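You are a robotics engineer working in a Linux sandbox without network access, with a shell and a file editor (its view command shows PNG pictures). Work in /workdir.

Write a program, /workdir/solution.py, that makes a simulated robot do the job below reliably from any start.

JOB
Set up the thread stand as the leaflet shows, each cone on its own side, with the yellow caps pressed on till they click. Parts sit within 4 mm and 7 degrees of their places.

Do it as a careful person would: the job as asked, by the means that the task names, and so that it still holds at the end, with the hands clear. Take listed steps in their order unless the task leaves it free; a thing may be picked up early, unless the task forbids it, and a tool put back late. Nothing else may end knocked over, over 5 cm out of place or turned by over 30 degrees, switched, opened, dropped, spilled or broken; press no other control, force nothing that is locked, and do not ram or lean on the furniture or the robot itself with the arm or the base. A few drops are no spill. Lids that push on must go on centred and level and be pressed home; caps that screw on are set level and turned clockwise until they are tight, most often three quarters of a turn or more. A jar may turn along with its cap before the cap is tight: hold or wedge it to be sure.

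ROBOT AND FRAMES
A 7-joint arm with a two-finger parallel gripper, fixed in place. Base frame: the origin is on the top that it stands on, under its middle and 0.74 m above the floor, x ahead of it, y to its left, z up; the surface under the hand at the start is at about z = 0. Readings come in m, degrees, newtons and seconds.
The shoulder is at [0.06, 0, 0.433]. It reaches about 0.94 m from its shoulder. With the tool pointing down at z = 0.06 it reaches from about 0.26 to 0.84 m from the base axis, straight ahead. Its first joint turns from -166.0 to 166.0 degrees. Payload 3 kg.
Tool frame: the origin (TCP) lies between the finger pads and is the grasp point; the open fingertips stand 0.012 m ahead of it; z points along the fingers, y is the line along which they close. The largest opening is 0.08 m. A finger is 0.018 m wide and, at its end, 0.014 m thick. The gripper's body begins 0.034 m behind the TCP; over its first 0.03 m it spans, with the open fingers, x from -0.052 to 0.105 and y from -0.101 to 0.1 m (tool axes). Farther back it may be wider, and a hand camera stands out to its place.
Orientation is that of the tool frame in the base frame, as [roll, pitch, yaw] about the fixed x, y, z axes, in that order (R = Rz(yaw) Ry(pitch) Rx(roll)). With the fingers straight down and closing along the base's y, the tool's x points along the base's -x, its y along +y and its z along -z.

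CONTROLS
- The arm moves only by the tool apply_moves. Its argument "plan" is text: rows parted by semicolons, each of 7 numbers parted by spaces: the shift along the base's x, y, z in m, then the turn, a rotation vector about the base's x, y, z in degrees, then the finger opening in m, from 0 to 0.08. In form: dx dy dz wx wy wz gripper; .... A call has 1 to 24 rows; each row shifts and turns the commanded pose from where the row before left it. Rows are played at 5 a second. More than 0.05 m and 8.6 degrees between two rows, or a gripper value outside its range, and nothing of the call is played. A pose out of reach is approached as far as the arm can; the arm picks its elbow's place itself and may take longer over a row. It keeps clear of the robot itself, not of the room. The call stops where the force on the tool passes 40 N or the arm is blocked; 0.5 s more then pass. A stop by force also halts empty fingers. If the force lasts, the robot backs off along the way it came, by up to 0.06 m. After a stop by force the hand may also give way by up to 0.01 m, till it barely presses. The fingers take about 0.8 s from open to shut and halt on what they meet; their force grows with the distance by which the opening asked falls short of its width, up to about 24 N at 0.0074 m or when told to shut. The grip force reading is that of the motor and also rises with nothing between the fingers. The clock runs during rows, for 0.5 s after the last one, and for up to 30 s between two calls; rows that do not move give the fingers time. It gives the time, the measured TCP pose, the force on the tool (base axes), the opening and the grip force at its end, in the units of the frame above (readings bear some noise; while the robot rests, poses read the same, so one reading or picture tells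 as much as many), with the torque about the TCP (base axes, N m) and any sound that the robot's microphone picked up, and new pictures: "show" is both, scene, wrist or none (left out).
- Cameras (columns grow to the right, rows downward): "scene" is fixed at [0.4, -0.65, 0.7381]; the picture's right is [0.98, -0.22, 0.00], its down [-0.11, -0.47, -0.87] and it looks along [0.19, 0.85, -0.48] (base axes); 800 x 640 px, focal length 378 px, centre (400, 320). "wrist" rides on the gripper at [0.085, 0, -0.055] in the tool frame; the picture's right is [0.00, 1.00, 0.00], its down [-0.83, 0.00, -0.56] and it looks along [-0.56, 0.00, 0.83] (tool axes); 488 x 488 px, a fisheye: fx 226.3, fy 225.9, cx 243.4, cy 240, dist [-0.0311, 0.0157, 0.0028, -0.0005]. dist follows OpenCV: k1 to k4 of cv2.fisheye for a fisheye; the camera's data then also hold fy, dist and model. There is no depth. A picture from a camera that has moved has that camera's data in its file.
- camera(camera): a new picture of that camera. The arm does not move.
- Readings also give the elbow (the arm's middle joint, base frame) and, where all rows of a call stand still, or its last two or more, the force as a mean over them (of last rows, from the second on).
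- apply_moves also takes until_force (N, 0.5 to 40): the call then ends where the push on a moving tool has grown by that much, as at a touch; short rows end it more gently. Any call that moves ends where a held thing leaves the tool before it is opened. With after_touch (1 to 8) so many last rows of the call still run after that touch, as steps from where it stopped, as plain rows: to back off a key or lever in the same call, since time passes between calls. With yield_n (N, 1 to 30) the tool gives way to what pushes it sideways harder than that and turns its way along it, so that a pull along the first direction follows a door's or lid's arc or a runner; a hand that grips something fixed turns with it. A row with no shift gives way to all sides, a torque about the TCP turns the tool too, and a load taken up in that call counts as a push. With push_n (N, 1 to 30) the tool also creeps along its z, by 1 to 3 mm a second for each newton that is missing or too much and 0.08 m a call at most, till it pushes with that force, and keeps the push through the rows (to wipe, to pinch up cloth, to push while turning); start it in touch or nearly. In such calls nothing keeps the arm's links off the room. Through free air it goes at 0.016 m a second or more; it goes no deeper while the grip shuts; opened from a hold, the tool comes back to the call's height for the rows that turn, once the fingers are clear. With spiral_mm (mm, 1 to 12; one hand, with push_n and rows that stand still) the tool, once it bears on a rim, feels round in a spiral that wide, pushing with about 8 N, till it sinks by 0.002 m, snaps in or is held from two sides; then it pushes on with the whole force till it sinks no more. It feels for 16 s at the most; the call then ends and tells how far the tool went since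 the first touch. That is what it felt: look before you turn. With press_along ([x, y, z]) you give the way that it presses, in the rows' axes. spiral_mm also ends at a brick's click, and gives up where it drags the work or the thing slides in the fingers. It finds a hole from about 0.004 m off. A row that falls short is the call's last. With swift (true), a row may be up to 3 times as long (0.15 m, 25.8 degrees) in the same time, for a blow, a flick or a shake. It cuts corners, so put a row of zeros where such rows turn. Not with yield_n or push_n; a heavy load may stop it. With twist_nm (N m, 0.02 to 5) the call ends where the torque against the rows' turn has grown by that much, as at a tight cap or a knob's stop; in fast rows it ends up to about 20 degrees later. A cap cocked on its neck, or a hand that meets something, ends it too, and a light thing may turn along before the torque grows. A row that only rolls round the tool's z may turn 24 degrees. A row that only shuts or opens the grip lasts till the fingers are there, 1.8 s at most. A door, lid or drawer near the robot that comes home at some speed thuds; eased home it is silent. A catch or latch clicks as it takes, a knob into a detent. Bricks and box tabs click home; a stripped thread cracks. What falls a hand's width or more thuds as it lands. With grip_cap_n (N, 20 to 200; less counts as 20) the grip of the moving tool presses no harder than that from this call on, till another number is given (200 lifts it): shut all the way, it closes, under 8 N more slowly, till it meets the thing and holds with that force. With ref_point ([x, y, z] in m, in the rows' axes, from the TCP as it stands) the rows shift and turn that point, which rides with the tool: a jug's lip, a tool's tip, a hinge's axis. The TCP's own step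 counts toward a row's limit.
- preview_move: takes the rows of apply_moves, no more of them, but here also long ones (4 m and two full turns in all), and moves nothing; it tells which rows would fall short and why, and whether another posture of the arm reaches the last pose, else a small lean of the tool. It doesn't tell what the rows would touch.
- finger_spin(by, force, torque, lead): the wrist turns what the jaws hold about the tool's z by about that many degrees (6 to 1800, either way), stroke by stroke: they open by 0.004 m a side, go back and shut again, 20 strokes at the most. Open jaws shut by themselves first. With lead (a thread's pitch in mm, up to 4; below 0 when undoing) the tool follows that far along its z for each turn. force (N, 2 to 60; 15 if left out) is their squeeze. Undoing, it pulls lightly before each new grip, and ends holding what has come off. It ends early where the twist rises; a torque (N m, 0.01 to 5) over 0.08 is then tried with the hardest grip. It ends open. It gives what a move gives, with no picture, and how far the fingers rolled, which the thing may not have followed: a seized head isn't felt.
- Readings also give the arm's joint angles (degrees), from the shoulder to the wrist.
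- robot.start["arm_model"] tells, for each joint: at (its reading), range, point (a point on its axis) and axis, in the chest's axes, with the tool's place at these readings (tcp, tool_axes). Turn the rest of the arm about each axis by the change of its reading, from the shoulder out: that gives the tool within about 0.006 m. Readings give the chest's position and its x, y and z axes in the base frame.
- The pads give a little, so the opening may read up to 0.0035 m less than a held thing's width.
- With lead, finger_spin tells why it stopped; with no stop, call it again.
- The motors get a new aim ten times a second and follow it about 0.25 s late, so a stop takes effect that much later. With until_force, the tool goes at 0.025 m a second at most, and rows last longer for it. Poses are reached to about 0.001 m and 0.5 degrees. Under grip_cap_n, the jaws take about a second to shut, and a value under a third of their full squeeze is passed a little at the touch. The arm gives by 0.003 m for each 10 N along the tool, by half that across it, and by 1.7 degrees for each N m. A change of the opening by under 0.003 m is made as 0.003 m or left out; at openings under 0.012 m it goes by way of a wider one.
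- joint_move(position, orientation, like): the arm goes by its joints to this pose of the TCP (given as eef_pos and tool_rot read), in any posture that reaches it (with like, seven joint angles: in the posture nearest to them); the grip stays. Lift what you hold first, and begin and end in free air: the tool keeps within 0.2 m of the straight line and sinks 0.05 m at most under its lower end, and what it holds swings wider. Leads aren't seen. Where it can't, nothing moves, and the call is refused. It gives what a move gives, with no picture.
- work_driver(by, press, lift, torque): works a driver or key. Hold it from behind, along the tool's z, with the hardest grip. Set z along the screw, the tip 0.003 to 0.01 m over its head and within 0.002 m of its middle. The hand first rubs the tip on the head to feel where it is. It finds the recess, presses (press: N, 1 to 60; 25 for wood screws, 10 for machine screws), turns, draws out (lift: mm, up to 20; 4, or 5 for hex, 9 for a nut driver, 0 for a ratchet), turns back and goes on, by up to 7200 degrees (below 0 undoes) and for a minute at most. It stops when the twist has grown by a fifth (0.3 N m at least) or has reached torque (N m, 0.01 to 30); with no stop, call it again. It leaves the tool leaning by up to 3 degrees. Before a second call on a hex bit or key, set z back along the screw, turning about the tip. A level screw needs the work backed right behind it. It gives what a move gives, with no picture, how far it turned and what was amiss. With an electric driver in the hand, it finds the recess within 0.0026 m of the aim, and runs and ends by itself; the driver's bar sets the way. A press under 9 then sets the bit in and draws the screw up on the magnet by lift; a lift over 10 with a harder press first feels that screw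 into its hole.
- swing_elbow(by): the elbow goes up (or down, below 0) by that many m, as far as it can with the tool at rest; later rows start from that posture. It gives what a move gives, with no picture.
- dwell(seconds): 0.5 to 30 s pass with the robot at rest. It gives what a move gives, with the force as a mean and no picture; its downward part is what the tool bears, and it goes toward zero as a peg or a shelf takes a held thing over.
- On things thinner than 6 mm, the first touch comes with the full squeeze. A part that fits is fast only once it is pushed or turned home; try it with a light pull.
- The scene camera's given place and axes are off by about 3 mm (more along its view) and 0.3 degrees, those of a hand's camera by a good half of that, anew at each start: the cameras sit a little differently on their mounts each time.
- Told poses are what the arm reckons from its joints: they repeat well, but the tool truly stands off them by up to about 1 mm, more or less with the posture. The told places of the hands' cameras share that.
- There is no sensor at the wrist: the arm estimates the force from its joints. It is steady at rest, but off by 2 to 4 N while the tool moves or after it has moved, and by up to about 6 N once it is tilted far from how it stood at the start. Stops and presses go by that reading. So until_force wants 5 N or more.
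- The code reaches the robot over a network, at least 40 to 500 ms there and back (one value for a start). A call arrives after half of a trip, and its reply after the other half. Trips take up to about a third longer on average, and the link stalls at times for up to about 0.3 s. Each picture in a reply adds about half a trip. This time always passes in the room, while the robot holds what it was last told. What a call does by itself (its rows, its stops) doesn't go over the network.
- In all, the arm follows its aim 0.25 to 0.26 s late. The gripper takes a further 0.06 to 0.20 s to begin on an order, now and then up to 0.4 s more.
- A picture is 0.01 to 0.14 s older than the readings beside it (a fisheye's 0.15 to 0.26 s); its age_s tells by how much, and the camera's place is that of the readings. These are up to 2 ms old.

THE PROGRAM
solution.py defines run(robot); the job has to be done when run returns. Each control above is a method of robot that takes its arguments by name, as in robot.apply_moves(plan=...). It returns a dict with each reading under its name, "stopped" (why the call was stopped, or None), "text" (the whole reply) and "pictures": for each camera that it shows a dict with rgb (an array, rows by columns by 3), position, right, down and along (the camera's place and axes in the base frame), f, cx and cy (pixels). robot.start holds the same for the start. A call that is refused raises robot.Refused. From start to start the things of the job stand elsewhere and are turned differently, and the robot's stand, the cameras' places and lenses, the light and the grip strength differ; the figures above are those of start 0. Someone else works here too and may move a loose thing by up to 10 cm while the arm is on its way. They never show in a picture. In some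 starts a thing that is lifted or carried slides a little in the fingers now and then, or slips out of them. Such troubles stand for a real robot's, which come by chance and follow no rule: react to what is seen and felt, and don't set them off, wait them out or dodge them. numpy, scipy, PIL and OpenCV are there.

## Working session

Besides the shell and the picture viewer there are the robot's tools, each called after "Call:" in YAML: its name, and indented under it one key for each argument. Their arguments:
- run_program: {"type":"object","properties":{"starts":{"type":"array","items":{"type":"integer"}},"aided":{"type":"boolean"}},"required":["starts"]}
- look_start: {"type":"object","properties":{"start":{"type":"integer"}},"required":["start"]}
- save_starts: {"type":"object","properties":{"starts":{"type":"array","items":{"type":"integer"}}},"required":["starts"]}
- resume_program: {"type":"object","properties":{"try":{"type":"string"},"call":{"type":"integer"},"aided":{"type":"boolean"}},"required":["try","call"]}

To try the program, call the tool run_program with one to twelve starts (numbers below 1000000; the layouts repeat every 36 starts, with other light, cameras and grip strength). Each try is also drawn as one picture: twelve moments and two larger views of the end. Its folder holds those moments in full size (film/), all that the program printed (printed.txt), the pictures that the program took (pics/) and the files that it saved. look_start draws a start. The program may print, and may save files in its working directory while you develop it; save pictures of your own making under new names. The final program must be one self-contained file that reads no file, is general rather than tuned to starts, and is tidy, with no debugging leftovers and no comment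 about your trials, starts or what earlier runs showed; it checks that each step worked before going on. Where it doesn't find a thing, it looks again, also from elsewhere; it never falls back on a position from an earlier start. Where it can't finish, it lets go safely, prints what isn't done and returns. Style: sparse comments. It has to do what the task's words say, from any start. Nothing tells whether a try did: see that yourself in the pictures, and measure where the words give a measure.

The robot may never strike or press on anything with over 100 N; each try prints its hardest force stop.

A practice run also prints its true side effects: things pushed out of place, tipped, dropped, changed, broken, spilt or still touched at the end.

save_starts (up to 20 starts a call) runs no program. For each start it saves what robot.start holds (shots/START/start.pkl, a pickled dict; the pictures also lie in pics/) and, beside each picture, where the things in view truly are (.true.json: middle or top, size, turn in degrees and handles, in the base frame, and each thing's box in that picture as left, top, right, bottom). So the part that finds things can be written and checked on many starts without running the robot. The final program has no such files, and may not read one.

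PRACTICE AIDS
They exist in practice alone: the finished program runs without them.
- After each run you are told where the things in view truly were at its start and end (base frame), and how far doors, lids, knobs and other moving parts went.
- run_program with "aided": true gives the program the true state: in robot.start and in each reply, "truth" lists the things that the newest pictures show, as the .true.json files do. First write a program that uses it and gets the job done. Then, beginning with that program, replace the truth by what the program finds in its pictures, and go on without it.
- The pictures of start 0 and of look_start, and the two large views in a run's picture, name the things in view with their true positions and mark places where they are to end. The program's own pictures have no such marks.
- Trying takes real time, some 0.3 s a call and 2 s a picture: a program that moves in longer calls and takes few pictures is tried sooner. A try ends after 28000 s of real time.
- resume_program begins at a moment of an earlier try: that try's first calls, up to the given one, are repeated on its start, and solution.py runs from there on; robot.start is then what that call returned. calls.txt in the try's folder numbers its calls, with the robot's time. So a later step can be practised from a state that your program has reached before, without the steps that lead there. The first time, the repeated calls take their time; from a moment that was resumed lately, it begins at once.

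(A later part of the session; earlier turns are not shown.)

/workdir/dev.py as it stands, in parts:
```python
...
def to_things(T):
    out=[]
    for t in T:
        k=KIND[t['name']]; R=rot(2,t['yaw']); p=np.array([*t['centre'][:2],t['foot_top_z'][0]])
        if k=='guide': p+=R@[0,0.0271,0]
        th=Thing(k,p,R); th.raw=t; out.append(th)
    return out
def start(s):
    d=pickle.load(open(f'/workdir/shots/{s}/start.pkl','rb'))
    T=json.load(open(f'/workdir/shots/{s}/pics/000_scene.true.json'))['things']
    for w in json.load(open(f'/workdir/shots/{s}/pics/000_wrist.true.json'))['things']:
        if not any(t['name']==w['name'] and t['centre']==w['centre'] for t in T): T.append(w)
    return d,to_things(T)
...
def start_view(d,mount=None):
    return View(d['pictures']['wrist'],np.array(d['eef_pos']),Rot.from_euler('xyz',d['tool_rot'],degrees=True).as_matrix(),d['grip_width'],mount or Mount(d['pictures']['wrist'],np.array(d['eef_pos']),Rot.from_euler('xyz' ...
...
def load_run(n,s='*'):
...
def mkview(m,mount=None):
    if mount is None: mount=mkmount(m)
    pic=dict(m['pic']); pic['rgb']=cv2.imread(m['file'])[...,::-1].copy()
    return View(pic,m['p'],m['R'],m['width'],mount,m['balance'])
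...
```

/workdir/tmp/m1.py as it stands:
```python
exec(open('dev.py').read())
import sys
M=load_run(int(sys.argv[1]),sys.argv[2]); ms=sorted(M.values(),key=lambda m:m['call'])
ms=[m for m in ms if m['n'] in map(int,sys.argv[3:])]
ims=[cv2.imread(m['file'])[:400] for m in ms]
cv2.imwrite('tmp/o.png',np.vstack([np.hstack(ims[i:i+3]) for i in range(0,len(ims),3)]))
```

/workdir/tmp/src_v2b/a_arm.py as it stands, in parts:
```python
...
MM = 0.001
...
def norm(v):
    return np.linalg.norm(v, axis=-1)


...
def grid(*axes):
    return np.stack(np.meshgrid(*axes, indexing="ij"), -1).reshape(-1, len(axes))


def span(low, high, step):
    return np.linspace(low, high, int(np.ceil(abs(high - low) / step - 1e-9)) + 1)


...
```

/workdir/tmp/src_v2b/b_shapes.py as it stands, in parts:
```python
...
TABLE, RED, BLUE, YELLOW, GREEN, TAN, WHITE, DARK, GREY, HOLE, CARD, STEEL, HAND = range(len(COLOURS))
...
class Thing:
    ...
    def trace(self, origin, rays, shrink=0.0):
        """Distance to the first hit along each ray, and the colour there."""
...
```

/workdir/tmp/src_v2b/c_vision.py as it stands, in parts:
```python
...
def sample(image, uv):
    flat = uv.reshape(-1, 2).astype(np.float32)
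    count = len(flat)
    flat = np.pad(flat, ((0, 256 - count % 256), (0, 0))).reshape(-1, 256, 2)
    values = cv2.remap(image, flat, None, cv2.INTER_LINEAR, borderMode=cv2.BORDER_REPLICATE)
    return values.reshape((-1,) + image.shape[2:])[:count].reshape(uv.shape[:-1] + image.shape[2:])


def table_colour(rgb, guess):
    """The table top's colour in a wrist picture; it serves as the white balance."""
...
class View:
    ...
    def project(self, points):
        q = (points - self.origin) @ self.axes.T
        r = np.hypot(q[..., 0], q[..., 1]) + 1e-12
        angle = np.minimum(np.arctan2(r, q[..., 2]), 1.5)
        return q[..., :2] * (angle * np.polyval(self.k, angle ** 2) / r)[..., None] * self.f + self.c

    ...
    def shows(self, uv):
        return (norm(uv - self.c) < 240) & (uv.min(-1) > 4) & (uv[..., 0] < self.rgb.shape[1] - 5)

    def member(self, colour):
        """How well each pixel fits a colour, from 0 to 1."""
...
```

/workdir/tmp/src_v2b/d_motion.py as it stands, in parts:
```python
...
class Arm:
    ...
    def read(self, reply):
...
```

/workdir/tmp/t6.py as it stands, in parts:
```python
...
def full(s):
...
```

View /workdir/tmp/o.png

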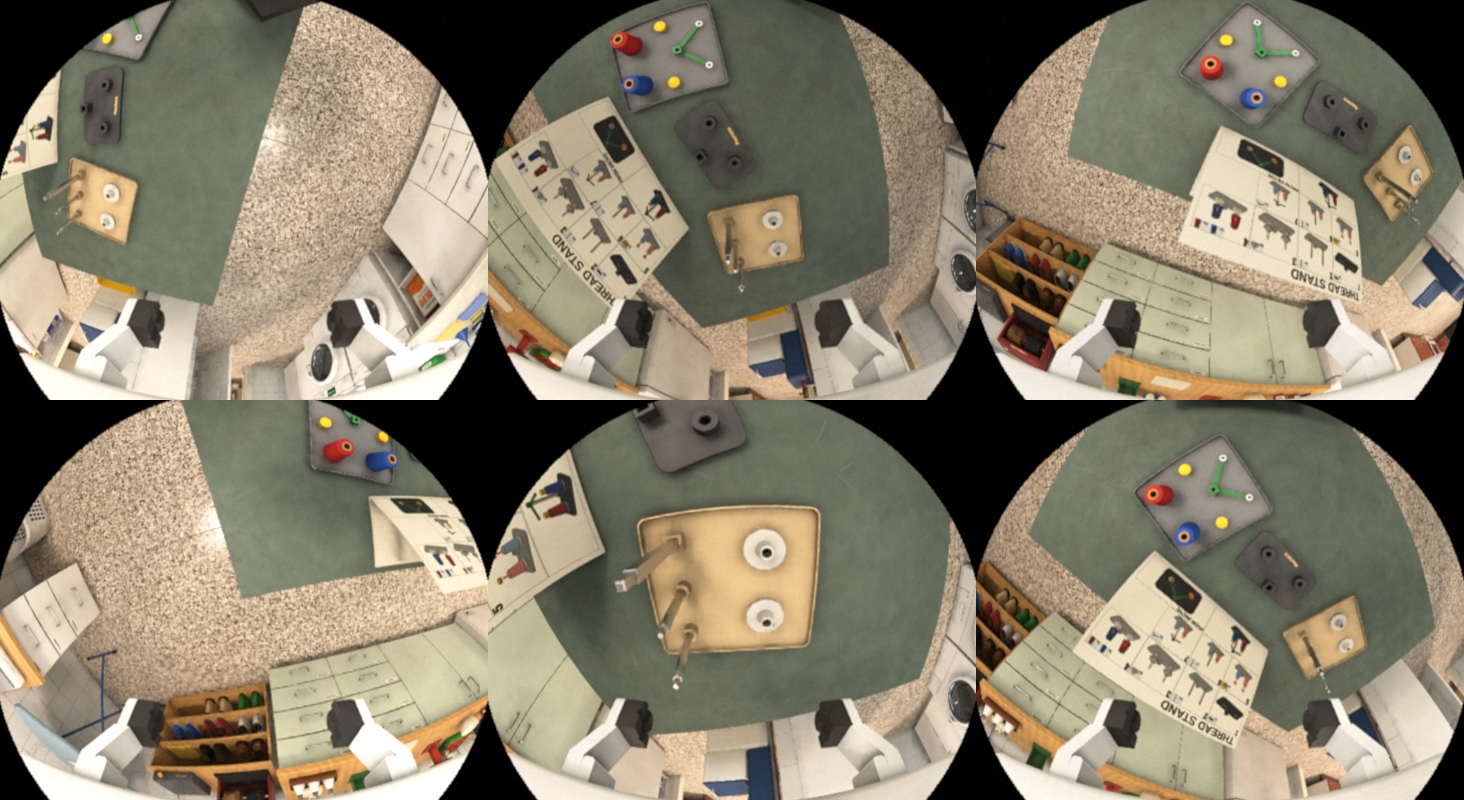

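```bash
cd /workdir && cat > tmp/c1.py <<'EOF'
exec(open('dev.py').read())
import glob,sys,re
# colour features of each big thing's visible surface against the table, per run
def feats(m,ms):
    v=mkview(m); 
    T=to_things(m['truth']) if m['truth'] else []
    T=[t for t in T if t.kind!='leaflet']
    uv=grid(np.arange(20,470,3),np.arange(10,300,3)).astype(float); uv=uv[v.shows(uv)]
    rays=v.rays(uv); out={}
    depth=np.full(len(uv),np.inf); col=np.full(len(uv),-1)
    for t in T:
        d,c=t.trace(v.origin,rays,1.5*MM); col=np.where(d<depth,c,col); depth=np.minimum(d,depth)
    for name,c in (('DARK',DARK),('GREY',GREY),('TAN',TAN),('WHITE',WHITE)):
        k=col==c
        if k.sum()>15: out[name]=np.median([sample(f,uv[k]) for f in v.features],1)
    return v.balance,out
for s in [50,51,52,53,54,55,57,58,59,60,61]:
    M=load_run(26,s); ms=sorted(M.values(),key=lambda m:m['call'])
    R={}
    for m in ms[:9]:
        b,o=feats(m,ms)
        for k,x in o.items(): R.setdefault(k,[]).append(x)
    print(s,np.round(b),' '.join('%s %s'%(k,np.round(np.median(R[k],0),3)) for k in sorted(R)))
EOF
python3 tmp/c1.py; sed -n 1,60p dev.py
```

```text
50 [54. 64. 59.] DARK [ 0.101  0.093 -0.264] GREY [0.104 0.094 0.15 ] TAN [ 0.253 -0.177  0.419] WHITE [0.135 0.024 0.682]
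51 [107. 123. 121.] DARK [ 0.105  0.091 -0.268] GREY [0.103 0.089 0.141] TAN [ 0.238 -0.161  0.287] WHITE [0.135 0.021 0.523]
52 [ 89. 108. 103.] DARK [ 0.102  0.096 -0.286] GREY [0.102 0.092 0.22 ] TAN [ 0.249 -0.165  0.352] WHITE [0.138 0.025 0.591]
53 [67. 81. 76.] DARK [ 0.104  0.097 -0.298] GREY [0.103 0.1   0.231] TAN [ 0.254 -0.165  0.372] WHITE [0.132 0.037 0.577]
54 [54. 63. 57.] DARK [ 0.1    0.093 -0.265] GREY [0.113 0.076 0.227] TAN [ 0.331 -0.177  0.204] WHITE [0.135 0.026 0.622]
55 [ 95. 110. 100.] DARK [ 0.177  0.023 -0.305] TAN [ 0.504 -0.263  0.141] WHITE [ 0.202 -0.035  0.488]
57 [107. 126. 118.] DARK [ 0.106  0.094 -0.301] GREY [0.103 0.099 0.117] TAN [ 0.258 -0.167  0.189] WHITE [0.141 0.041 0.574]
58 [ 88. 104.  96.] DARK [ 0.107  0.088 -0.278] GREY [0.098 0.1   0.132] TAN [ 0.254 -0.164  0.326] WHITE [0.132 0.042 0.59 ]
59 [ 97. 117. 110.] DARK [ 0.107  0.093 -0.293] GREY [ 0.103  0.092 -0.006] TAN [ 0.243 -0.161  0.224] WHITE [0.147 0.032 0.563]
60 [56. 61. 56.] DARK [ 0.099  0.101 -0.27 ] GREY [0.094 0.115 0.241] TAN [ 0.26  -0.173  0.42 ] WHITE [0.118 0.045 0.709]
61 [119. 132. 121.] DARK [ 0.097  0.09  -0.256] GREY [0.1   0.088 0.223] TAN [ 0.238 -0.171  0.282] WHITE [0.117 0.039 0.522]
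import json,pickle,os,glob,time
import numpy as np, cv2
KIND={'thread stand foot':'foot','cone spindle':'spindle','cone holder':'holder','red thread cone':'red cone','blue thread cone':'blue cone','guide mast':'mast','thread guide':'guide','spindle cap':'cap','thread stand leaflet':'leaflet','thread cone tray':'cone tray','spindle tray':'spindle tray'}
import sys; sys.path.insert(0,"/workdir"); import devhook as dev
for _f in sorted(glob.glob('/workdir/src/*.py')): exec(compile(open(_f).read(),_f,'exec'))
STARTS=[s for s in range(36) if os.path.exists(f'/workdir/shots/{s}/start.pkl')]
def to_things(T):
    out=[]
    for t in T:
        k=KIND[t['name']]; R=rot(2,t['yaw']); p=np.array([*t['centre'][:2],t['foot_top_z'][0]])
        if k=='guide': p+=R@[0,0.0271,0]
        th=Thing(k,p,R); th.raw=t; out.append(th)
    return out
def start(s):
    d=pickle.load(open(f'/workdir/shots/{s}/start.pkl','rb'))
    T=json.load(open(f'/workdir/shots/{s}/pics/000_scene.true.json'))['things']
    for w in json.load(open(f'/workdir/shots/{s}/pics/000_wrist.true.json'))['things']:
        if not any(t['name']==w['name'] and t['centre']==w['centre'] for t in T): T.append(w)
    return d,to_things(T)
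def montage(ims,cols,out):
    h=max(i.shape[0] for i in ims); w=max(i.shape[1] for i in ims)
    ims=[np.pad(i,((0,h-i.shape[0]),(0,w-i.shape[1]),(0,0))) for i in ims]
    while len(ims)%cols: ims.append(ims[0]*0)
    cv2.imwrite(out,np.vstack([np.hstack(ims[i:i+cols]) for i in range(0,len(ims),cols)]))
from scipy.spatial.transform import Rotation as Rot
def start_view(d,mount=None):
    return View(d['pictures']['wrist'],np.array(d['eef_pos']),Rot.from_euler('xyz',d['tool_rot'],degrees=True).as_matrix(),d['grip_width'],mount or Mount(d['pictures']['wrist'],np.array(d['eef_pos']),Rot.from_euler('xyz',d['tool_rot'],degrees=True).as_matrix()),None)
def draw(view,things,others,box=(0,0,488,400),k=2,text=''):
    im=cv2.resize(np.clip(view.rgb[box[1]:box[3],box[0]:box[2],::-1],0,255).astype(np.uint8),None,fx=k,fy=k,interpolation=cv2.INTER_CUBIC)
    for t in things:
        o=Outline(t,view,others)
        for u,r in zip((view.project(t.at(o.local))-box[:2]+.5)*k-.5,o.rim): cv2.circle(im,(int(round(u[0])),int(round(u[1]))),0 if k<2 else 1,(255,0,255) if r else (255,255,0),-1)
    cv2.putText(im,text,(3,14),0,.5,(0,0,255),1); return im
def load_run(n,s='*'):
    d=glob.glob('/workdir/runs/%03d_start%s'%(n,s))[0]; f=open(d+'/views.pkl','rb'); out={}
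    pics=sorted(glob.glob(d+'/pics/*_wrist.png'),key=lambda f:int(os.path.basename(f).split('_')[0]))
    while True:
        try: m=pickle.load(f)
        except EOFError: break
        out[m['n']]=m
    pics=pics[len(pics)-len(out):] if len(pics)>=len(out) else pics[1:]
    for m,p in zip(out.values(),pics): m['file']=p
    return out
def mkview(m,mount=None):
    if mount is None: mount=mkmount(m)
    pic=dict(m['pic']); pic['rgb']=cv2.imread(m['file'])[...,::-1].copy()
    return View(pic,m['p'],m['R'],m['width'],mount,m['balance'])
def mkthings(m):
    out=[]
    for k,p,R,f in m['things']:
        t=Thing(k,p,R); t.fitted=f; out.append(t)
    return out
def mkmount(m):
    mount=Mount(m['pic'],m['p'],m['R']); mount.error=m['mount'].copy()
    if 'place' in m: mount.place,mount.axes=m['place'],m['axes']
    return mount
```

```bash
cd /workdir && cat > tmp/c2.py <<'EOF'
exec(open('dev.py').read())
import glob
rows=[]
for d in sorted(glob.glob('runs/0[12]*_start*')):
    n=int(d[5:8]); s=d.split('start')[1]
    if not os.path.exists(d+'/views.pkl') or s in [r[0] for r in rows]: continue
    try: M=load_run(n,s)
    except Exception as e: continue
    ms=sorted(M.values(),key=lambda m:m['call'])
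    if len(ms)<5 or 'file' not in ms[1] or abs(ms[1]['p'][2]-0.48)>0.01: continue
    out=[]
    for m in ms[:4]:
        v=mkview(m)
        P=grid(span(.25,.6,.02),span(-.3,.45,.02),[0]); uv=v.project(P); uv=uv[v.shows(uv)&(uv[:,1]<290)]
        out.append((sample(v.rgb,uv),np.median(v.rgb[420:470,190:300].reshape(-1,3),0)))
    px=np.concatenate([o[0] for o in out]); l=np.log(px+8); c=np.c_[l[:,0]-l[:,1],l[:,2]-l[:,1]]
    dens=(norm(c[:,None]-c[::5])<0.025).sum(0); cen=c[::5][dens.argmax()]; tb=np.median(px[norm(c-cen)<0.03],0)
    lg=lambda x:np.round(np.log((x+8)/(x[1]+8))[[0,2]],3)
    rows.append((s,)); h=out[0][1]
    print(s,'table',np.round(tb),lg(tb),'hand',np.round(h),lg(h),'diff',np.round(lg(tb)-lg(h),3),'used',lg(ms[3]['balance']))
EOF
python3 tmp/c2.py 2>&1 | cut -c1-170
```

```text
17 table [60. 69. 62.] [-0.116 -0.093] hand [230. 231. 228.] [-0.006 -0.014] diff [-0.11  -0.079] used [-0.121 -0.095]
3 table [116. 129. 124.] [-0.105 -0.039] hand [239. 233. 234.] [0.022 0.001] diff [-0.127 -0.04 ] used [-0.105 -0.038]
0 table [73. 89. 82.] [-0.18  -0.073] hand [210. 216. 210.] [-0.028 -0.028] diff [-0.152 -0.045] used [-0.194 -0.081]
1 table [ 99. 114.  99.] [-0.13  -0.125] hand [205. 210. 204.] [-0.023 -0.026] diff [-0.107 -0.099] used [-0.131 -0.122]
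2 table [112. 134. 125.] [-0.165 -0.065] hand [218. 226. 225.] [-0.035 -0.004] diff [-0.13  -0.061] used [-0.155 -0.064]
22 table [ 96. 115. 114.] [-0.165 -0.011] hand [202. 207. 214.] [-0.025  0.03 ] diff [-0.14  -0.041] used [-0.167 -0.009]
26 table [75. 90. 83.] [-0.169 -0.069] hand [220. 226. 226.] [-0.025 -0.001] diff [-0.144 -0.068] used [-0.168 -0.069]
4 table [68. 77. 69.] [-0.109 -0.092] hand [213. 212. 210.] [ 0.005 -0.009] diff [-0.114 -0.083] used [-0.106 -0.088]
5 table [59. 71. 66.] [-0.158 -0.062] hand [221. 225. 226.] [-0.017  0.006] diff [-0.141 -0.068] used [-0.165 -0.066]
8 table [110. 125. 119.] [-0.119 -0.046] hand [205. 203. 204.] [0.01  0.006] diff [-0.129 -0.052] used [-0.111 -0.045]
9 table [ 97. 119. 113.] [-0.185 -0.049] hand [209. 219. 220.] [-0.044  0.004] diff [-0.141 -0.053] used [-0.19  -0.049]
27 table [119. 138. 129.] [-0.144 -0.062] hand [254. 254. 254.] [0. 0.] diff [-0.144 -0.062] used [-0.147 -0.061]
30 table [67. 76. 69.] [-0.119 -0.085] hand [210. 206. 200.] [ 0.017 -0.027] diff [-0.136 -0.058] used [-0.131 -0.09 ]
41 table [ 93. 103.  94.] [-0.095 -0.076] hand [238. 236. 236.] [ 0.008 -0.001] diff [-0.103 -0.075] used [-0.103 -0.081]
42 table [60. 71. 67.] [-0.149 -0.042] hand [214. 214. 211.] [ 0.001 -0.013] diff [-0.15  -0.029] used [-0.15  -0.049]
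6 table [70. 83. 77.] [-0.147 -0.063] hand [204. 206. 205.] [-0.011 -0.005] diff [-0.136 -0.058] used [-0.148 -0.068]
44 table [119. 128. 113.] [-0.069 -0.118] hand [243. 233. 224.] [ 0.041 -0.038] diff [-0.11 -0.08] used [-0.072 -0.117]
45 table [ 98. 116. 111.] [-0.151 -0.042] hand [194. 196. 197.] [-0.012  0.004] diff [-0.139 -0.046] used [-0.153 -0.041]
46 table [57. 71. 69.] [-0.193 -0.02 ] hand [195. 200. 203.] [-0.024  0.017] diff [-0.169 -0.037] used [-0.193 -0.028]
47 table [68. 80. 73.] [-0.136 -0.073] hand [255. 255. 255.] [ 0. -0.] diff [-0.136 -0.073] used [-0.135 -0.073]
48 table [ 97. 116. 112.] [-0.167 -0.036] hand [237. 244. 249.] [-0.03   0.019] diff [-0.137 -0.055] used [-0.163 -0.04 ]
49 table [57. 67. 66.] [-0.147 -0.024] hand [216. 219. 225.] [-0.014  0.026] diff [-0.133 -0.05 ] used [-0.149 -0.028]
50 table [50. 59. 54.] [-0.142 -0.067] hand [206. 205. 201.] [ 0.005 -0.017] diff [-0.147 -0.05 ] used [-0.141 -0.071]
51 table [111. 128. 127.] [-0.132 -0.007] hand [230. 231. 238.] [-0.003  0.027] diff [-0.129 -0.034] used [-0.133 -0.004]
52 table [71. 86. 83.] [-0.17  -0.032] hand [199. 206. 209.] [-0.035  0.015] diff [-0.135 -0.047] used [-0.17  -0.036]
53 table [72. 86. 81.] [-0.163 -0.056] hand [217. 225. 229.] [-0.035  0.016] diff [-0.128 -0.072] used [-0.172 -0.062]
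54 table [57. 67. 61.] [-0.138 -0.084] hand [207. 207. 200.] [-0.003 -0.034] diff [-0.135 -0.05 ] used [-0.141 -0.101]
55 table [101. 108.  90.] [-0.057 -0.164] hand [255. 255. 247.] [ 0.   -0.03] diff [-0.057 -0.134] used [-0.133 -0.09 ]
57 table [108. 128. 120.] [-0.163 -0.06 ] hand [214. 220. 219.] [-0.027 -0.006] diff [-0.136 -0.054] used [-0.166 -0.059]
58 table [ 97. 114. 106.] [-0.148 -0.07 ] hand [221. 223. 221.] [-0.01  -0.011] diff [-0.138 -0.059] used [-0.146 -0.067]
59 table [104. 126. 119.] [-0.176 -0.051] hand [232. 238. 239.] [-0.027  0.002] diff [-0.149 -0.053] used [-0.177 -0.046]
60 table [59. 64. 58.] [-0.077 -0.087] hand [239. 235. 237.] [0.014 0.006] diff [-0.091 -0.093] used [-0.075 -0.095]
61 table [117. 130. 120.] [-0.098 -0.079] hand [253. 249. 244.] [ 0.016 -0.017] diff [-0.114 -0.062] used [-0.098 -0.076]
```

Call:
save_starts:
  starts: [100,101,102,103,104,105,107,108,109,110,111,112,113,114,115,116,117,118,119,120]

```text
shots/100: start.pkl, pics/000_scene.true.json, pics/000_wrist.true.json
shots/101: start.pkl, pics/000_scene.true.json, pics/000_wrist.true.json
shots/102: start.pkl, pics/000_scene.true.json, pics/000_wrist.true.json
shots/103: start.pkl, pics/000_scene.true.json, pics/000_wrist.true.json
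shots/104: start.pkl, pics/000_scene.true.json, pics/000_wrist.true.json
shots/105: start.pkl, pics/000_scene.true.json, pics/000_wrist.true.json
shots/107: start.pkl, pics/000_scene.true.json, pics/000_wrist.true.json
shots/108: start.pkl, pics/000_scene.true.json, pics/000_wrist.true.json
shots/109: start.pkl, pics/000_scene.true.json, pics/000_wrist.true.json
shots/110: start.pkl, pics/000_scene.true.json, pics/000_wrist.true.json
shots/111: start.pkl, pics/000_scene.true.json, pics/000_wrist.true.json
shots/112: start.pkl, pics/000_scene.true.json, pics/000_wrist.true.json
shots/113: start.pkl, pics/000_scene.true.json, pics/000_wrist.true.json
shots/114: start.pkl, pics/000_scene.true.json, pics/000_wrist.true.json
shots/115: start.pkl, pics/000_scene.true.json, pics/000_wrist.true.json
shots/116: start.pkl, pics/000_scene.true.json, pics/000_wrist.true.json
shots/117: start.pkl, pics/000_scene.true.json, pics/000_wrist.true.json
shots/118: start.pkl, pics/000_scene.true.json, pics/000_wrist.true.json
shots/119: start.pkl, pics/000_scene.true.json, pics/000_wrist.true.json
shots/120: start.pkl, pics/000_scene.true.json, pics/000_wrist.true.json
```

Call:
save_starts:
  starts: [121,122,123,124,125,126,127,129,130,131,132,133,134,135,136,137,138,139,140,55]

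```text
shots/121: start.pkl, pics/000_scene.true.json, pics/000_wrist.true.json
shots/122: start.pkl, pics/000_scene.true.json, pics/000_wrist.true.json
shots/123: start.pkl, pics/000_scene.true.json, pics/000_wrist.true.json
shots/124: start.pkl, pics/000_scene.true.json, pics/000_wrist.true.json
shots/125: start.pkl, pics/000_scene.true.json, pics/000_wrist.true.json
shots/126: start.pkl, pics/000_scene.true.json, pics/000_wrist.true.json
shots/127: start.pkl, pics/000_scene.true.json, pics/000_wrist.true.json
shots/129: start.pkl, pics/000_scene.true.json, pics/000_wrist.true.json
shots/130: start.pkl, pics/000_scene.true.json, pics/000_wrist.true.json
shots/131: start.pkl, pics/000_scene.true.json, pics/000_wrist.true.json
shots/132: start.pkl, pics/000_scene.true.json, pics/000_wrist.true.json
shots/133: start.pkl, pics/000_scene.true.json, pics/000_wrist.true.json
shots/134: start.pkl, pics/000_scene.true.json, pics/000_wrist.true.json
shots/135: start.pkl, pics/000_scene.true.json, pics/000_wrist.true.json
shots/136: start.pkl, pics/000_scene.true.json, pics/000_wrist.true.json
shots/137: start.pkl, pics/000_scene.true.json, pics/000_wrist.true.json
shots/138: start.pkl, pics/000_scene.true.json, pics/000_wrist.true.json
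shots/139: start.pkl, pics/000_scene.true.json, pics/000_wrist.true.json
shots/140: start.pkl, pics/000_scene.true.json, pics/000_wrist.true.json
shots/55: start.pkl, pics/000_scene.true.json, pics/000_wrist.true.json
```

```bash
cd /workdir && cat > tmp/c3.py <<'EOF'
exec(open('dev.py').read())
S=sorted(int(os.path.basename(d)) for d in glob.glob('shots/*'))
lg=lambda x:np.round(np.log((x+8)/(x[1]+8))[[0,2]],3)
ims=[]; rows=[]
for s in S:
    d,T=start(s); v=start_view(d)
    rgb=v.rgb; px=rgb[10:300:2,60:430:2].reshape(-1,3); px=px[(px[:,1]>25)&(px[:,1]<200)]
    g=px[px[:,1]**2>1.12*px[:,0]*px[:,2]]; med=np.median(g,0); new=table_colour(rgb,med)
    l=np.log((px+8)/(new+8)); alike=norm(l[:,[0,2]]-l[:,1:2])<0.04
    raw=d['pictures']['wrist']['rgb'].astype(np.float32); tab=v.member(TABLE)>0.9
    hp=raw-cv2.GaussianBlur(raw,(0,0),1.5); noise=np.median(abs(hp[10:300,60:430][tab[10:300,60:430]]))*1.48 if tab[10:300,60:430].any() else -1
    gx=cv2.Sobel(raw[...,1],-1,1,0)/8; sharp=np.percentile(abs(gx[290:400,60:430]),99.7)/np.median(rgb[420:470,190:300,1])
    rows.append((s,*new,*lg(new),norm(lg(new)-lg(v.balance)),norm(lg(new)-lg(med)),alike.mean(),len(g)/len(px),noise,sharp,d['pictures']['wrist']['f']))
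A=np.array(rows); np.set_printoptions(suppress=True,linewidth=150,precision=3)
print('s R G B r/g b/g dOld dMed alike green noise sharp f'); print(A.min(0)); print(np.median(A,0)); print(A.max(0))
for c,name in ((2,'G'),(4,'r/g'),(5,'b/g'),(6,'dOld'),(8,'alike'),(10,'noise'),(11,'sharp')):
    o=np.argsort(A[:,c]); print(name,'low',[(int(A[i,0]),round(A[i,c],3)) for i in o[:4]],'high',[(int(A[i,0]),round(A[i,c],3)) for i in o[-4:]])
EOF
python3 tmp/c3.py
```

```text
s R G B r/g b/g dOld dMed alike green noise sharp f
[  0.     54.885  64.136  59.64   -0.286  -0.18    0.      0.      0.223   0.242   0.712   0.187 226.3  ]
[101.     93.966 108.623  97.877  -0.137  -0.075   0.      0.003   0.568   0.657   1.113   0.289 226.3  ]
[140.    171.067 183.489 157.654   0.082   0.043   0.191   0.076   0.749   0.843   2.718   0.426 226.3  ]
G low [(24, np.float64(64.136)), (13, np.float64(65.192)), (14, np.float64(67.091)), (125, np.float64(69.423))] high [(120, np.float64(143.829)), (32, np.float64(146.434)), (129, np.float64(154.232)), (123, np.float64(183.489))]
r/g low [(16, np.float64(-0.286)), (135, np.float64(-0.211)), (0, np.float64(-0.193)), (104, np.float64(-0.187))] high [(29, np.float64(0.061)), (129, np.float64(0.061)), (137, np.float64(0.066)), (131, np.float64(0.082))]
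b/g low [(131, np.float64(-0.18)), (55, np.float64(-0.163)), (29, np.float64(-0.155)), (137, np.float64(-0.148))] high [(110, np.float64(-0.002)), (14, np.float64(0.002)), (23, np.float64(0.004)), (16, np.float64(0.043))]
dOld low [(0, np.float64(0.0)), (1, np.float64(0.0)), (2, np.float64(0.0)), (3, np.float64(0.0))] high [(137, np.float64(0.173)), (129, np.float64(0.183)), (29, np.float64(0.191)), (131, np.float64(0.191))]
alike low [(131, np.float64(0.223)), (117, np.float64(0.278)), (137, np.float64(0.279)), (123, np.float64(0.324))] high [(111, np.float64(0.724)), (7, np.float64(0.727)), (6, np.float64(0.732)), (32, np.float64(0.749))]
noise low [(14, np.float64(0.712)), (132, np.float64(0.752)), (115, np.float64(0.797)), (6, np.float64(0.8))] high [(102, np.float64(2.34)), (137, np.float64(2.519)), (29, np.float64(2.605)), (27, np.float64(2.718))]
sharp low [(134, np.float64(0.187)), (110, np.float64(0.189)), (2, np.float64(0.201)), (7, np.float64(0.216))] high [(109, np.float64(0.378)), (125, np.float64(0.38)), (116, np.float64(0.389)), (0, np.float64(0.426))]
```

```bash
cd /workdir && cat > tmp/o1.py <<'EOF'
import cv2,numpy as np,sys
S=sys.argv[1:]
ims=[cv2.putText(cv2.resize(cv2.imread(f'shots/{s}/pics/000_wrist.png')[:400],None,fx=.7,fy=.7,interpolation=cv2.INTER_AREA),s,(3,20),0,.7,(0,0,255),2) for s in S]
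cv2.imwrite('tmp/o.png',np.vstack([np.hstack(ims[i:i+4]) for i in range(0,len(ims),4)]))
EOF
python3 tmp/o1.py 29 129 131 137 16 123 117 55
```

```text
(no output)
```

View /workdir/tmp/o.png

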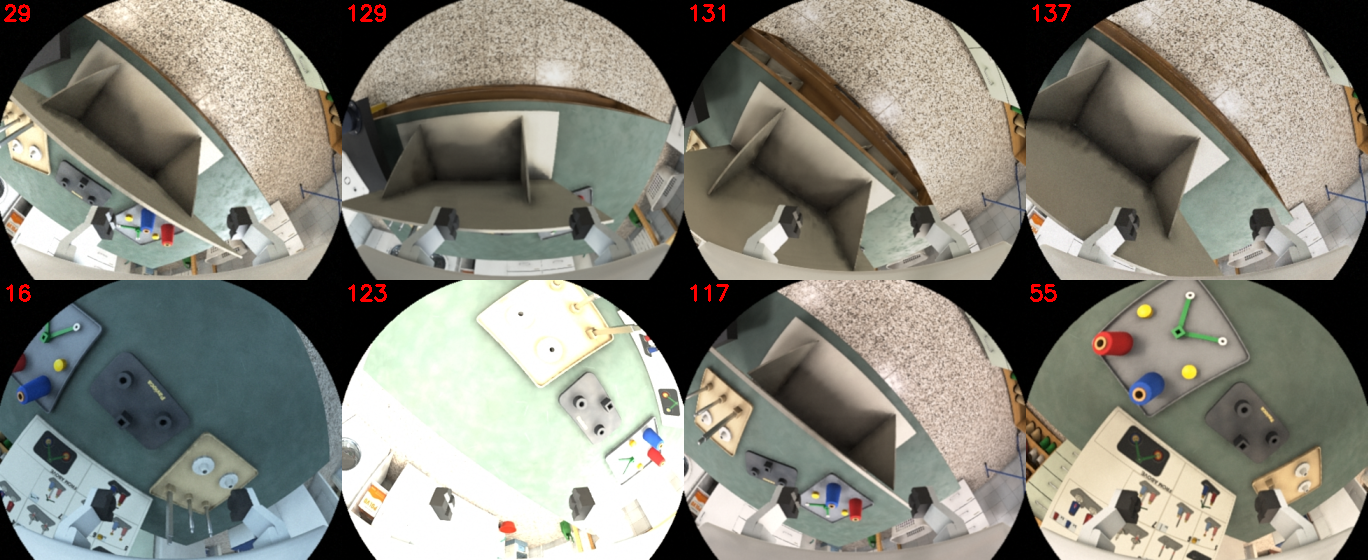

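Call:
run_program:
  starts: [123,16]
  aided: true

```text
start 123: the program ran to its end; ended at 71 s after 31 calls; force stops 0; side effects: none; picture: runs/029_start123/film.png
truly, at the start (base frame, m): thread stand foot middle [0.538, 0.163, 0.018], turned 47.0 degrees; cone spindle middle [0.228, 0.036, 0.067], turned 40.0 degrees; cone holder middle [0.318, -0.039, 0.018], turned 40.0 degrees; red thread cone middle [0.673, 0.498, 0.044], turned 45.0 degrees; cone spindle middle [0.282, 0.082, 0.067], turned 40.0 degrees; cone holder middle [0.394, 0.026, 0.018], turned 40.0 degrees; blue thread cone middle [0.595, 0.421, 0.044], turned 45.0 degrees; guide mast middle [0.335, 0.127, 0.091], turned 40.0 degrees; thread guide middle [0.724, 0.369, 0.013], turned 45.0 degrees; spindle cap middle [0.634, 0.354, 0.013], turned 45.0 degrees; spindle cap middle [0.74, 0.46, 0.013], turned 45.0 degrees; spindle tray middle [0.327, 0.028, 0.014], turned 40.0 degrees
truly, at the end (base frame, m): thread stand foot middle [0.538, 0.163, 0.018], turned 47.0 degrees; cone spindle middle [0.228, 0.036, 0.067], turned 40.0 degrees; cone holder middle [0.318, -0.039, 0.018], turned 40.0 degrees; red thread cone middle [0.673, 0.498, 0.044], turned 45.0 degrees; cone spindle middle [0.282, 0.082, 0.067], turned 40.0 degrees; cone holder middle [0.394, 0.026, 0.018], turned 40.0 degrees; blue thread cone middle [0.595, 0.421, 0.044], turned 45.0 degrees; guide mast middle [0.335, 0.127, 0.091], turned 40.0 degrees; thread guide middle [0.724, 0.369, 0.013], turned 45.0 degrees; spindle cap middle [0.634, 0.354, 0.013], turned 45.0 degrees; spindle cap middle [0.74, 0.46, 0.013], turned 45.0 degrees
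Stopped: can't find the spindle tray, cone tray, foot, cap, spindle, mast
Not fitted: spindle (left), spindle (right), holder (left), holder (right), red cone (left), blue cone (right), cap (left), cap (right), mast (back), guide (back)

start 16: the program ran to its end; ended at 492 s after 294 calls; force stops 0; side effects: none; picture: runs/029_start16/film.png
truly, at the start (base frame, m): thread stand foot middle [0.525, 0.163, 0.018], turned -141.0 degrees; cone spindle middle [0.843, 0.337, 0.067], turned -126.0 degrees; cone holder middle [0.737, 0.387, 0.018], turned -126.0 degrees; red thread cone middle [0.371, -0.145, 0.044], turned -138.0 degrees; cone spindle middle [0.802, 0.28, 0.067], turned -126.0 degrees; cone holder middle [0.679, 0.306, 0.018], turned -126.0 degrees; blue thread cone middle [0.453, -0.071, 0.044], turned -138.0 degrees; guide mast middle [0.761, 0.223, 0.091], turned -126.0 degrees; thread guide middle [0.326, -0.013, 0.013], turned -138.0 degrees; spindle cap middle [0.417, -0.002, 0.013], turned -138.0 degrees; spindle cap middle [0.306, -0.102, 0.013], turned -138.0 degrees; spindle tray middle [0.745, 0.321, 0.014], turned -126.0 degrees; thread stand leaflet middle [0.739, -0.045, 0.133], turned -135.0 degrees; thread cone tray middle [0.365, -0.056, 0.007], turned -138.0 degrees
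truly, at the end (base frame, m): thread stand foot middle [0.525, 0.163, 0.018], turned -141.0 degrees; cone holder middle [0.471, 0.142, 0.042], turned -146.0 degrees; red thread cone middle [0.557, 0.212, 0.078], turned -83.0 degrees; cone holder middle [0.557, 0.212, 0.042], turned -131.0 degrees; blue thread cone middle [0.471, 0.141, 0.078], turned -114.0 degrees; guide mast middle [0.55, 0.132, 0.097], turned -139.0 degrees; thread guide middle [0.532, 0.154, 0.172], turned -139.0 degrees; spindle cap middle [0.556, 0.212, 0.132], turned -114.0 degrees; spindle cap middle [0.47, 0.141, 0.132], turned -145.0 degrees; thread stand leaflet middle [0.739, -0.045, 0.133], turned -135.0 degrees; thread cone tray middle [0.365, -0.056, 0.007], turned -138.0 degrees; spindle tray middle [0.745, 0.321, 0.014], turned -126.0 degrees
The thread stand is set up.
```

```bash
cd /workdir && python3 tmp/m1.py 29 123 1 2 3 4 6 7; python3 - <<'EOF'
import cv2,numpy as np
a=cv2.imread('/workdir/tmp/o.png'); b=cv2.imread('/workdir/shots/123/pics/000_scene.png')
cv2.imwrite('/workdir/tmp/o2.png',b)
EOF
cat shots/123/pics/000_wrist.json; grep -v discover runs/029_start123/log.txt | head -30 | cut -c1-120
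```

```text
{"position": [0.4072, -0.056, 0.3694], "right": [-0.0004, 1.0, 0.0005], "down": [0.828, 0.0, 0.5608], "along": [0.5608, 0.0007, -0.828], "f": 226.3, "cx": 243.4, "cy": 240.0, "fy": 225.9, "dist": [-0.0311, 0.0157, 0.0028, -0.0005], "model": "fisheye", "age_s": 0.227}   1.7 c1 travel 1 [ 12. -21. -18. 137.  -7.  64.  -1.] [ 60. -10.   0. 123.   0.  67.   0.]
   6.5 c3 -- view 1 tcp [0.31  0.433 0.48 ] cpu 0
   6.5 c3 travel 1 [ 60. -10.  -0. 123.  -0.  68.   0.] [ 20. -10.   0. 123.   0.  67.   0.]
   9.9 c5 -- view 2 tcp [0.53  0.171 0.48 ] cpu 0
   9.9 c5 travel 1 [ 20. -10.  -0. 123.  -0.  68.   0.] [-20. -10.  -0. 123.  -0.  67.  -0.]
  14.6 c7 -- view 3 tcp [ 0.53  -0.171  0.479] cpu 0
  14.6 c7 travel 1 [-19. -10.  -1. 122.  -0.  68.   0.] [-60. -10.  -0. 123.  -0.  67.  -0.]
  17.8 c9 -- view 4 tcp [ 0.31  -0.433  0.48 ] cpu 0
  17.8 c9 travel 1 [-58. -10.  -2. 123.  -0.  68.   0.] [-80. -24.   0. 136.   0.  68.   0.]
  26.5 c11 -- view 5 tcp [ 0.133 -0.413  0.48 ] cpu 6
  26.5 c11 travel 1 [-78. -24.  -2. 137.  -1.  68.   1.] [-40. -24.   0. 136.   0.  68.   0.]
  29.6 c13 -- view 6 tcp [ 0.382 -0.27   0.48 ] cpu 6
  29.6 c13 travel 1 [-39. -24.  -1. 136.  -0.  68.   0.] [  0. -24.   0. 136.   0.  68.   0.]
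  32.8 c15 -- view 7 tcp [0.48 0.   0.48] cpu 6
  32.8 c15 travel 1 [ -0. -24.   0. 136.   0.  68.  -0.] [ 40. -24.  -0. 136.  -0.  68.  -0.]
  36.1 c17 -- view 8 tcp [0.382 0.27  0.48 ] cpu 6
  36.1 c17 travel 1 [ 41. -24.  -0. 136.  -0.  68.   0.] [ 80. -24.  -0. 136.  -0.  68.  -0.]
  39.3 c19 -- view 9 tcp [0.133 0.413 0.48 ] cpu 6
  39.3 c19 travel 1 [ 80. -24.   0. 137.   0.  68.  -0.] [ 70.   7.   0. 102.  -0.  71.   0.]
  50.1 c21 -- view 10 tcp [0.265 0.564 0.48 ] cpu 14
  50.1 c21 travel 1 [ 73.   7.  -3. 102.   0.  70.  -0.] [ 35.   7.   0. 102.   0.  71.  -0.]
  53.4 c23 -- view 11 tcp [0.551 0.344 0.48 ] cpu 14
  53.4 c23 travel 1 [ 36.   8.  -1. 102.  -0.  71.  -0.] [  0.   7.   0. 102.   0.  71.   0.]
  58.0 c25 -- view 12 tcp [ 0.66 -0.    0.48] cpu 14
  58.0 c25 travel 1 [  4.   7.  -4. 102.   1.  71.  -1.] [-35.   7.  -0. 102.  -0.  71.   0.]
  61.1 c27 -- view 13 tcp [ 0.552 -0.345  0.48 ] cpu 14
  61.1 c27 travel 1 [-35.   8.  -0. 102.   0.  71.  -0.] [-70.   7.  -0. 102.   0.  71.  -0.]
  64.4 c29 -- view 14 tcp [ 0.265 -0.564  0.48 ] cpu 14
  71.0 c31 END cpu 19
```

View /workdir/tmp/o.png

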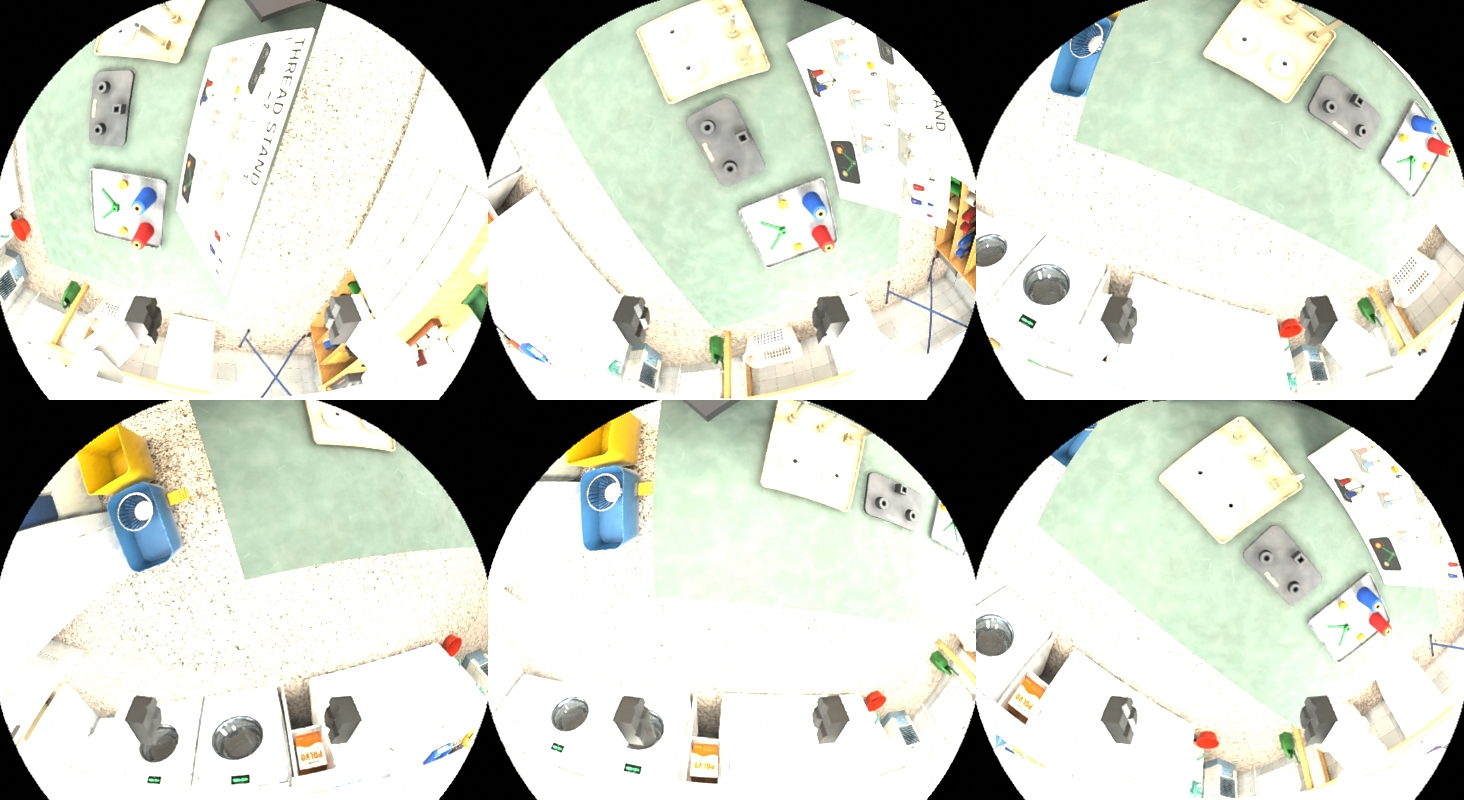

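View /workdir/tmp/o2.png

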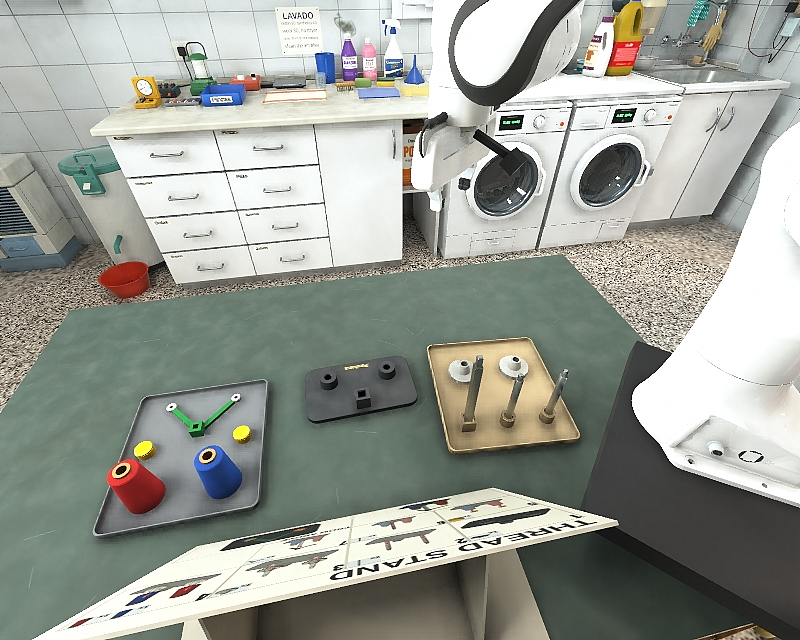

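```bash
cd /workdir && cat > tmp/c4.py <<'EOF'
exec(open('dev.py').read())
S=sorted(int(os.path.basename(d)) for d in glob.glob('shots/*'))
rows=[]
for s in S:
    d,T=start(s); w=d['pictures']['wrist']['rgb'].astype(float); c=d['pictures']['scene']['rgb'].astype(float)
    yy,xx=np.mgrid[:488,:488]; m=np.hypot(yy-240,xx-243)<235
    rows.append((s,w[m].mean(),(w[m].min(1)>250).mean(),c.mean(),(c.min(2)>250).mean()))
A=np.array(rows); 
print('wrist mean',np.sort(A[:,1]).round().astype(int)); print('scene mean',np.sort(A[:,3]).round().astype(int))
for c in (1,2,3): o=np.argsort(A[:,c]); print([(int(A[i,0]),round(float(A[i,c]),2)) for i in np.r_[o[:3],o[-5:]]])
for n,s in ((29,123),(26,55),(26,50),(29,16),(26,61)):
    M=load_run(n,s); ms=sorted(M.values(),key=lambda m:m['call'])
    print(s,'mean',[int(cv2.imread(m['file'])[m0].mean()) for m in ms[:40:1] for m0 in [np.hypot(yy-240,xx-243)<235]])
    print(s,'bal',[int(m['balance'][1]) for m in ms[:40]])
EOF
python3 tmp/c4.py
```

```text
wrist mean [ 95  96 101 103 106 106 109 110 110 110 111 112 113 113 115 117 117 118
 120 120 121 121 122 123 124 125 127 130 131 131 131 132 133 134 134 135
 135 136 136 137 138 140 140 141 142 143 144 144 145 145 145 147 147 147
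 148 151 152 152 153 155 155 156 156 158 158 159 161 161 164 165 167 170
 173 182 239]
scene mean [106 116 120 121 124 125 125 125 125 125 127 128 128 129 129 129 129 130
 130 130 130 131 131 132 134 134 134 134 135 135 136 137 137 137 137 140
 140 141 141 141 141 142 142 142 142 142 143 143 144 144 146 146 146 146
 147 147 147 148 148 150 151 151 151 152 152 152 154 154 154 155 156 156
 160 164 167]
[(24, 95.05), (31, 96.39), (14, 101.31), (32, 166.65), (23, 170.35), (27, 173.21), (120, 181.52), (123, 238.97)]
[(0, 0.0), (1, 0.0), (3, 0.0), (120, 0.04), (2, 0.05), (124, 0.09), (23, 0.1), (123, 0.47)]
[(126, 106.27), (131, 116.1), (9, 120.0), (55, 156.2), (32, 156.38), (134, 159.87), (26, 164.36), (21, 166.65)]
123 mean [237, 232, 235, 231, 212, 240, 235, 231, 231, 237, 237, 227, 244, 219]
123 bal [110, 110, 110, 110, 110, 110, 110, 110, 110, 110, 110, 110, 110, 110]
55 mean [164, 129, 149, 164, 141, 176, 127, 146, 144, 155, 149, 168, 149, 130, 157, 116, 142]
55 bal [110, 110, 110, 110, 110, 110, 110, 110, 110, 110, 110, 110, 110, 110, 110, 110, 110]
50 mean [95, 98, 97, 105, 104, 91, 102, 110, 89, 101, 91, 103, 98, 102, 83, 89, 89, 106, 100, 118, 111, 101, 113, 111, 109, 99, 89, 92, 116, 117, 109, 130, 92, 83, 86, 122, 137, 121, 146, 95]
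50 bal [57, 58, 61, 75, 66, 61, 91, 89, 63, 81, 56, 61, 57, 61, 57, 63, 60, 65, 64, 88, 87, 62, 68, 68, 66, 67, 62, 61, 85, 72, 59, 87, 59, 56, 57, 85, 96, 96, 103, 59]
16 mean [114, 110, 115, 141, 103, 131, 104, 103, 93, 114, 104, 108, 132, 119, 96, 94, 98, 114, 121, 107, 109, 92, 93, 90, 128, 118, 116, 121, 107, 105, 111, 138, 146, 127, 142, 134, 124, 126, 101, 109]
16 bal [69, 70, 78, 108, 70, 94, 99, 89, 72, 95, 67, 68, 84, 75, 73, 74, 72, 84, 94, 86, 85, 64, 67, 64, 93, 79, 78, 82, 75, 78, 82, 97, 103, 103, 100, 96, 92, 94, 81, 93]
61 mean [167, 158, 163, 134, 139, 145, 97, 129, 149, 103, 117, 117, 100, 106, 136, 149, 138, 126, 103, 93, 116, 133, 150, 127, 141, 139, 140, 136, 158, 149, 159, 158, 150, 143, 157, 158, 139, 146, 138, 141]
61 bal [130, 132, 136, 100, 122, 125, 81, 113, 131, 81, 56, 58, 54, 51, 95, 107, 96, 63, 54, 54, 60, 92, 108, 86, 112, 100, 98, 100, 125, 118, 128, 135, 124, 112, 131, 127, 112, 119, 125, 127]
```

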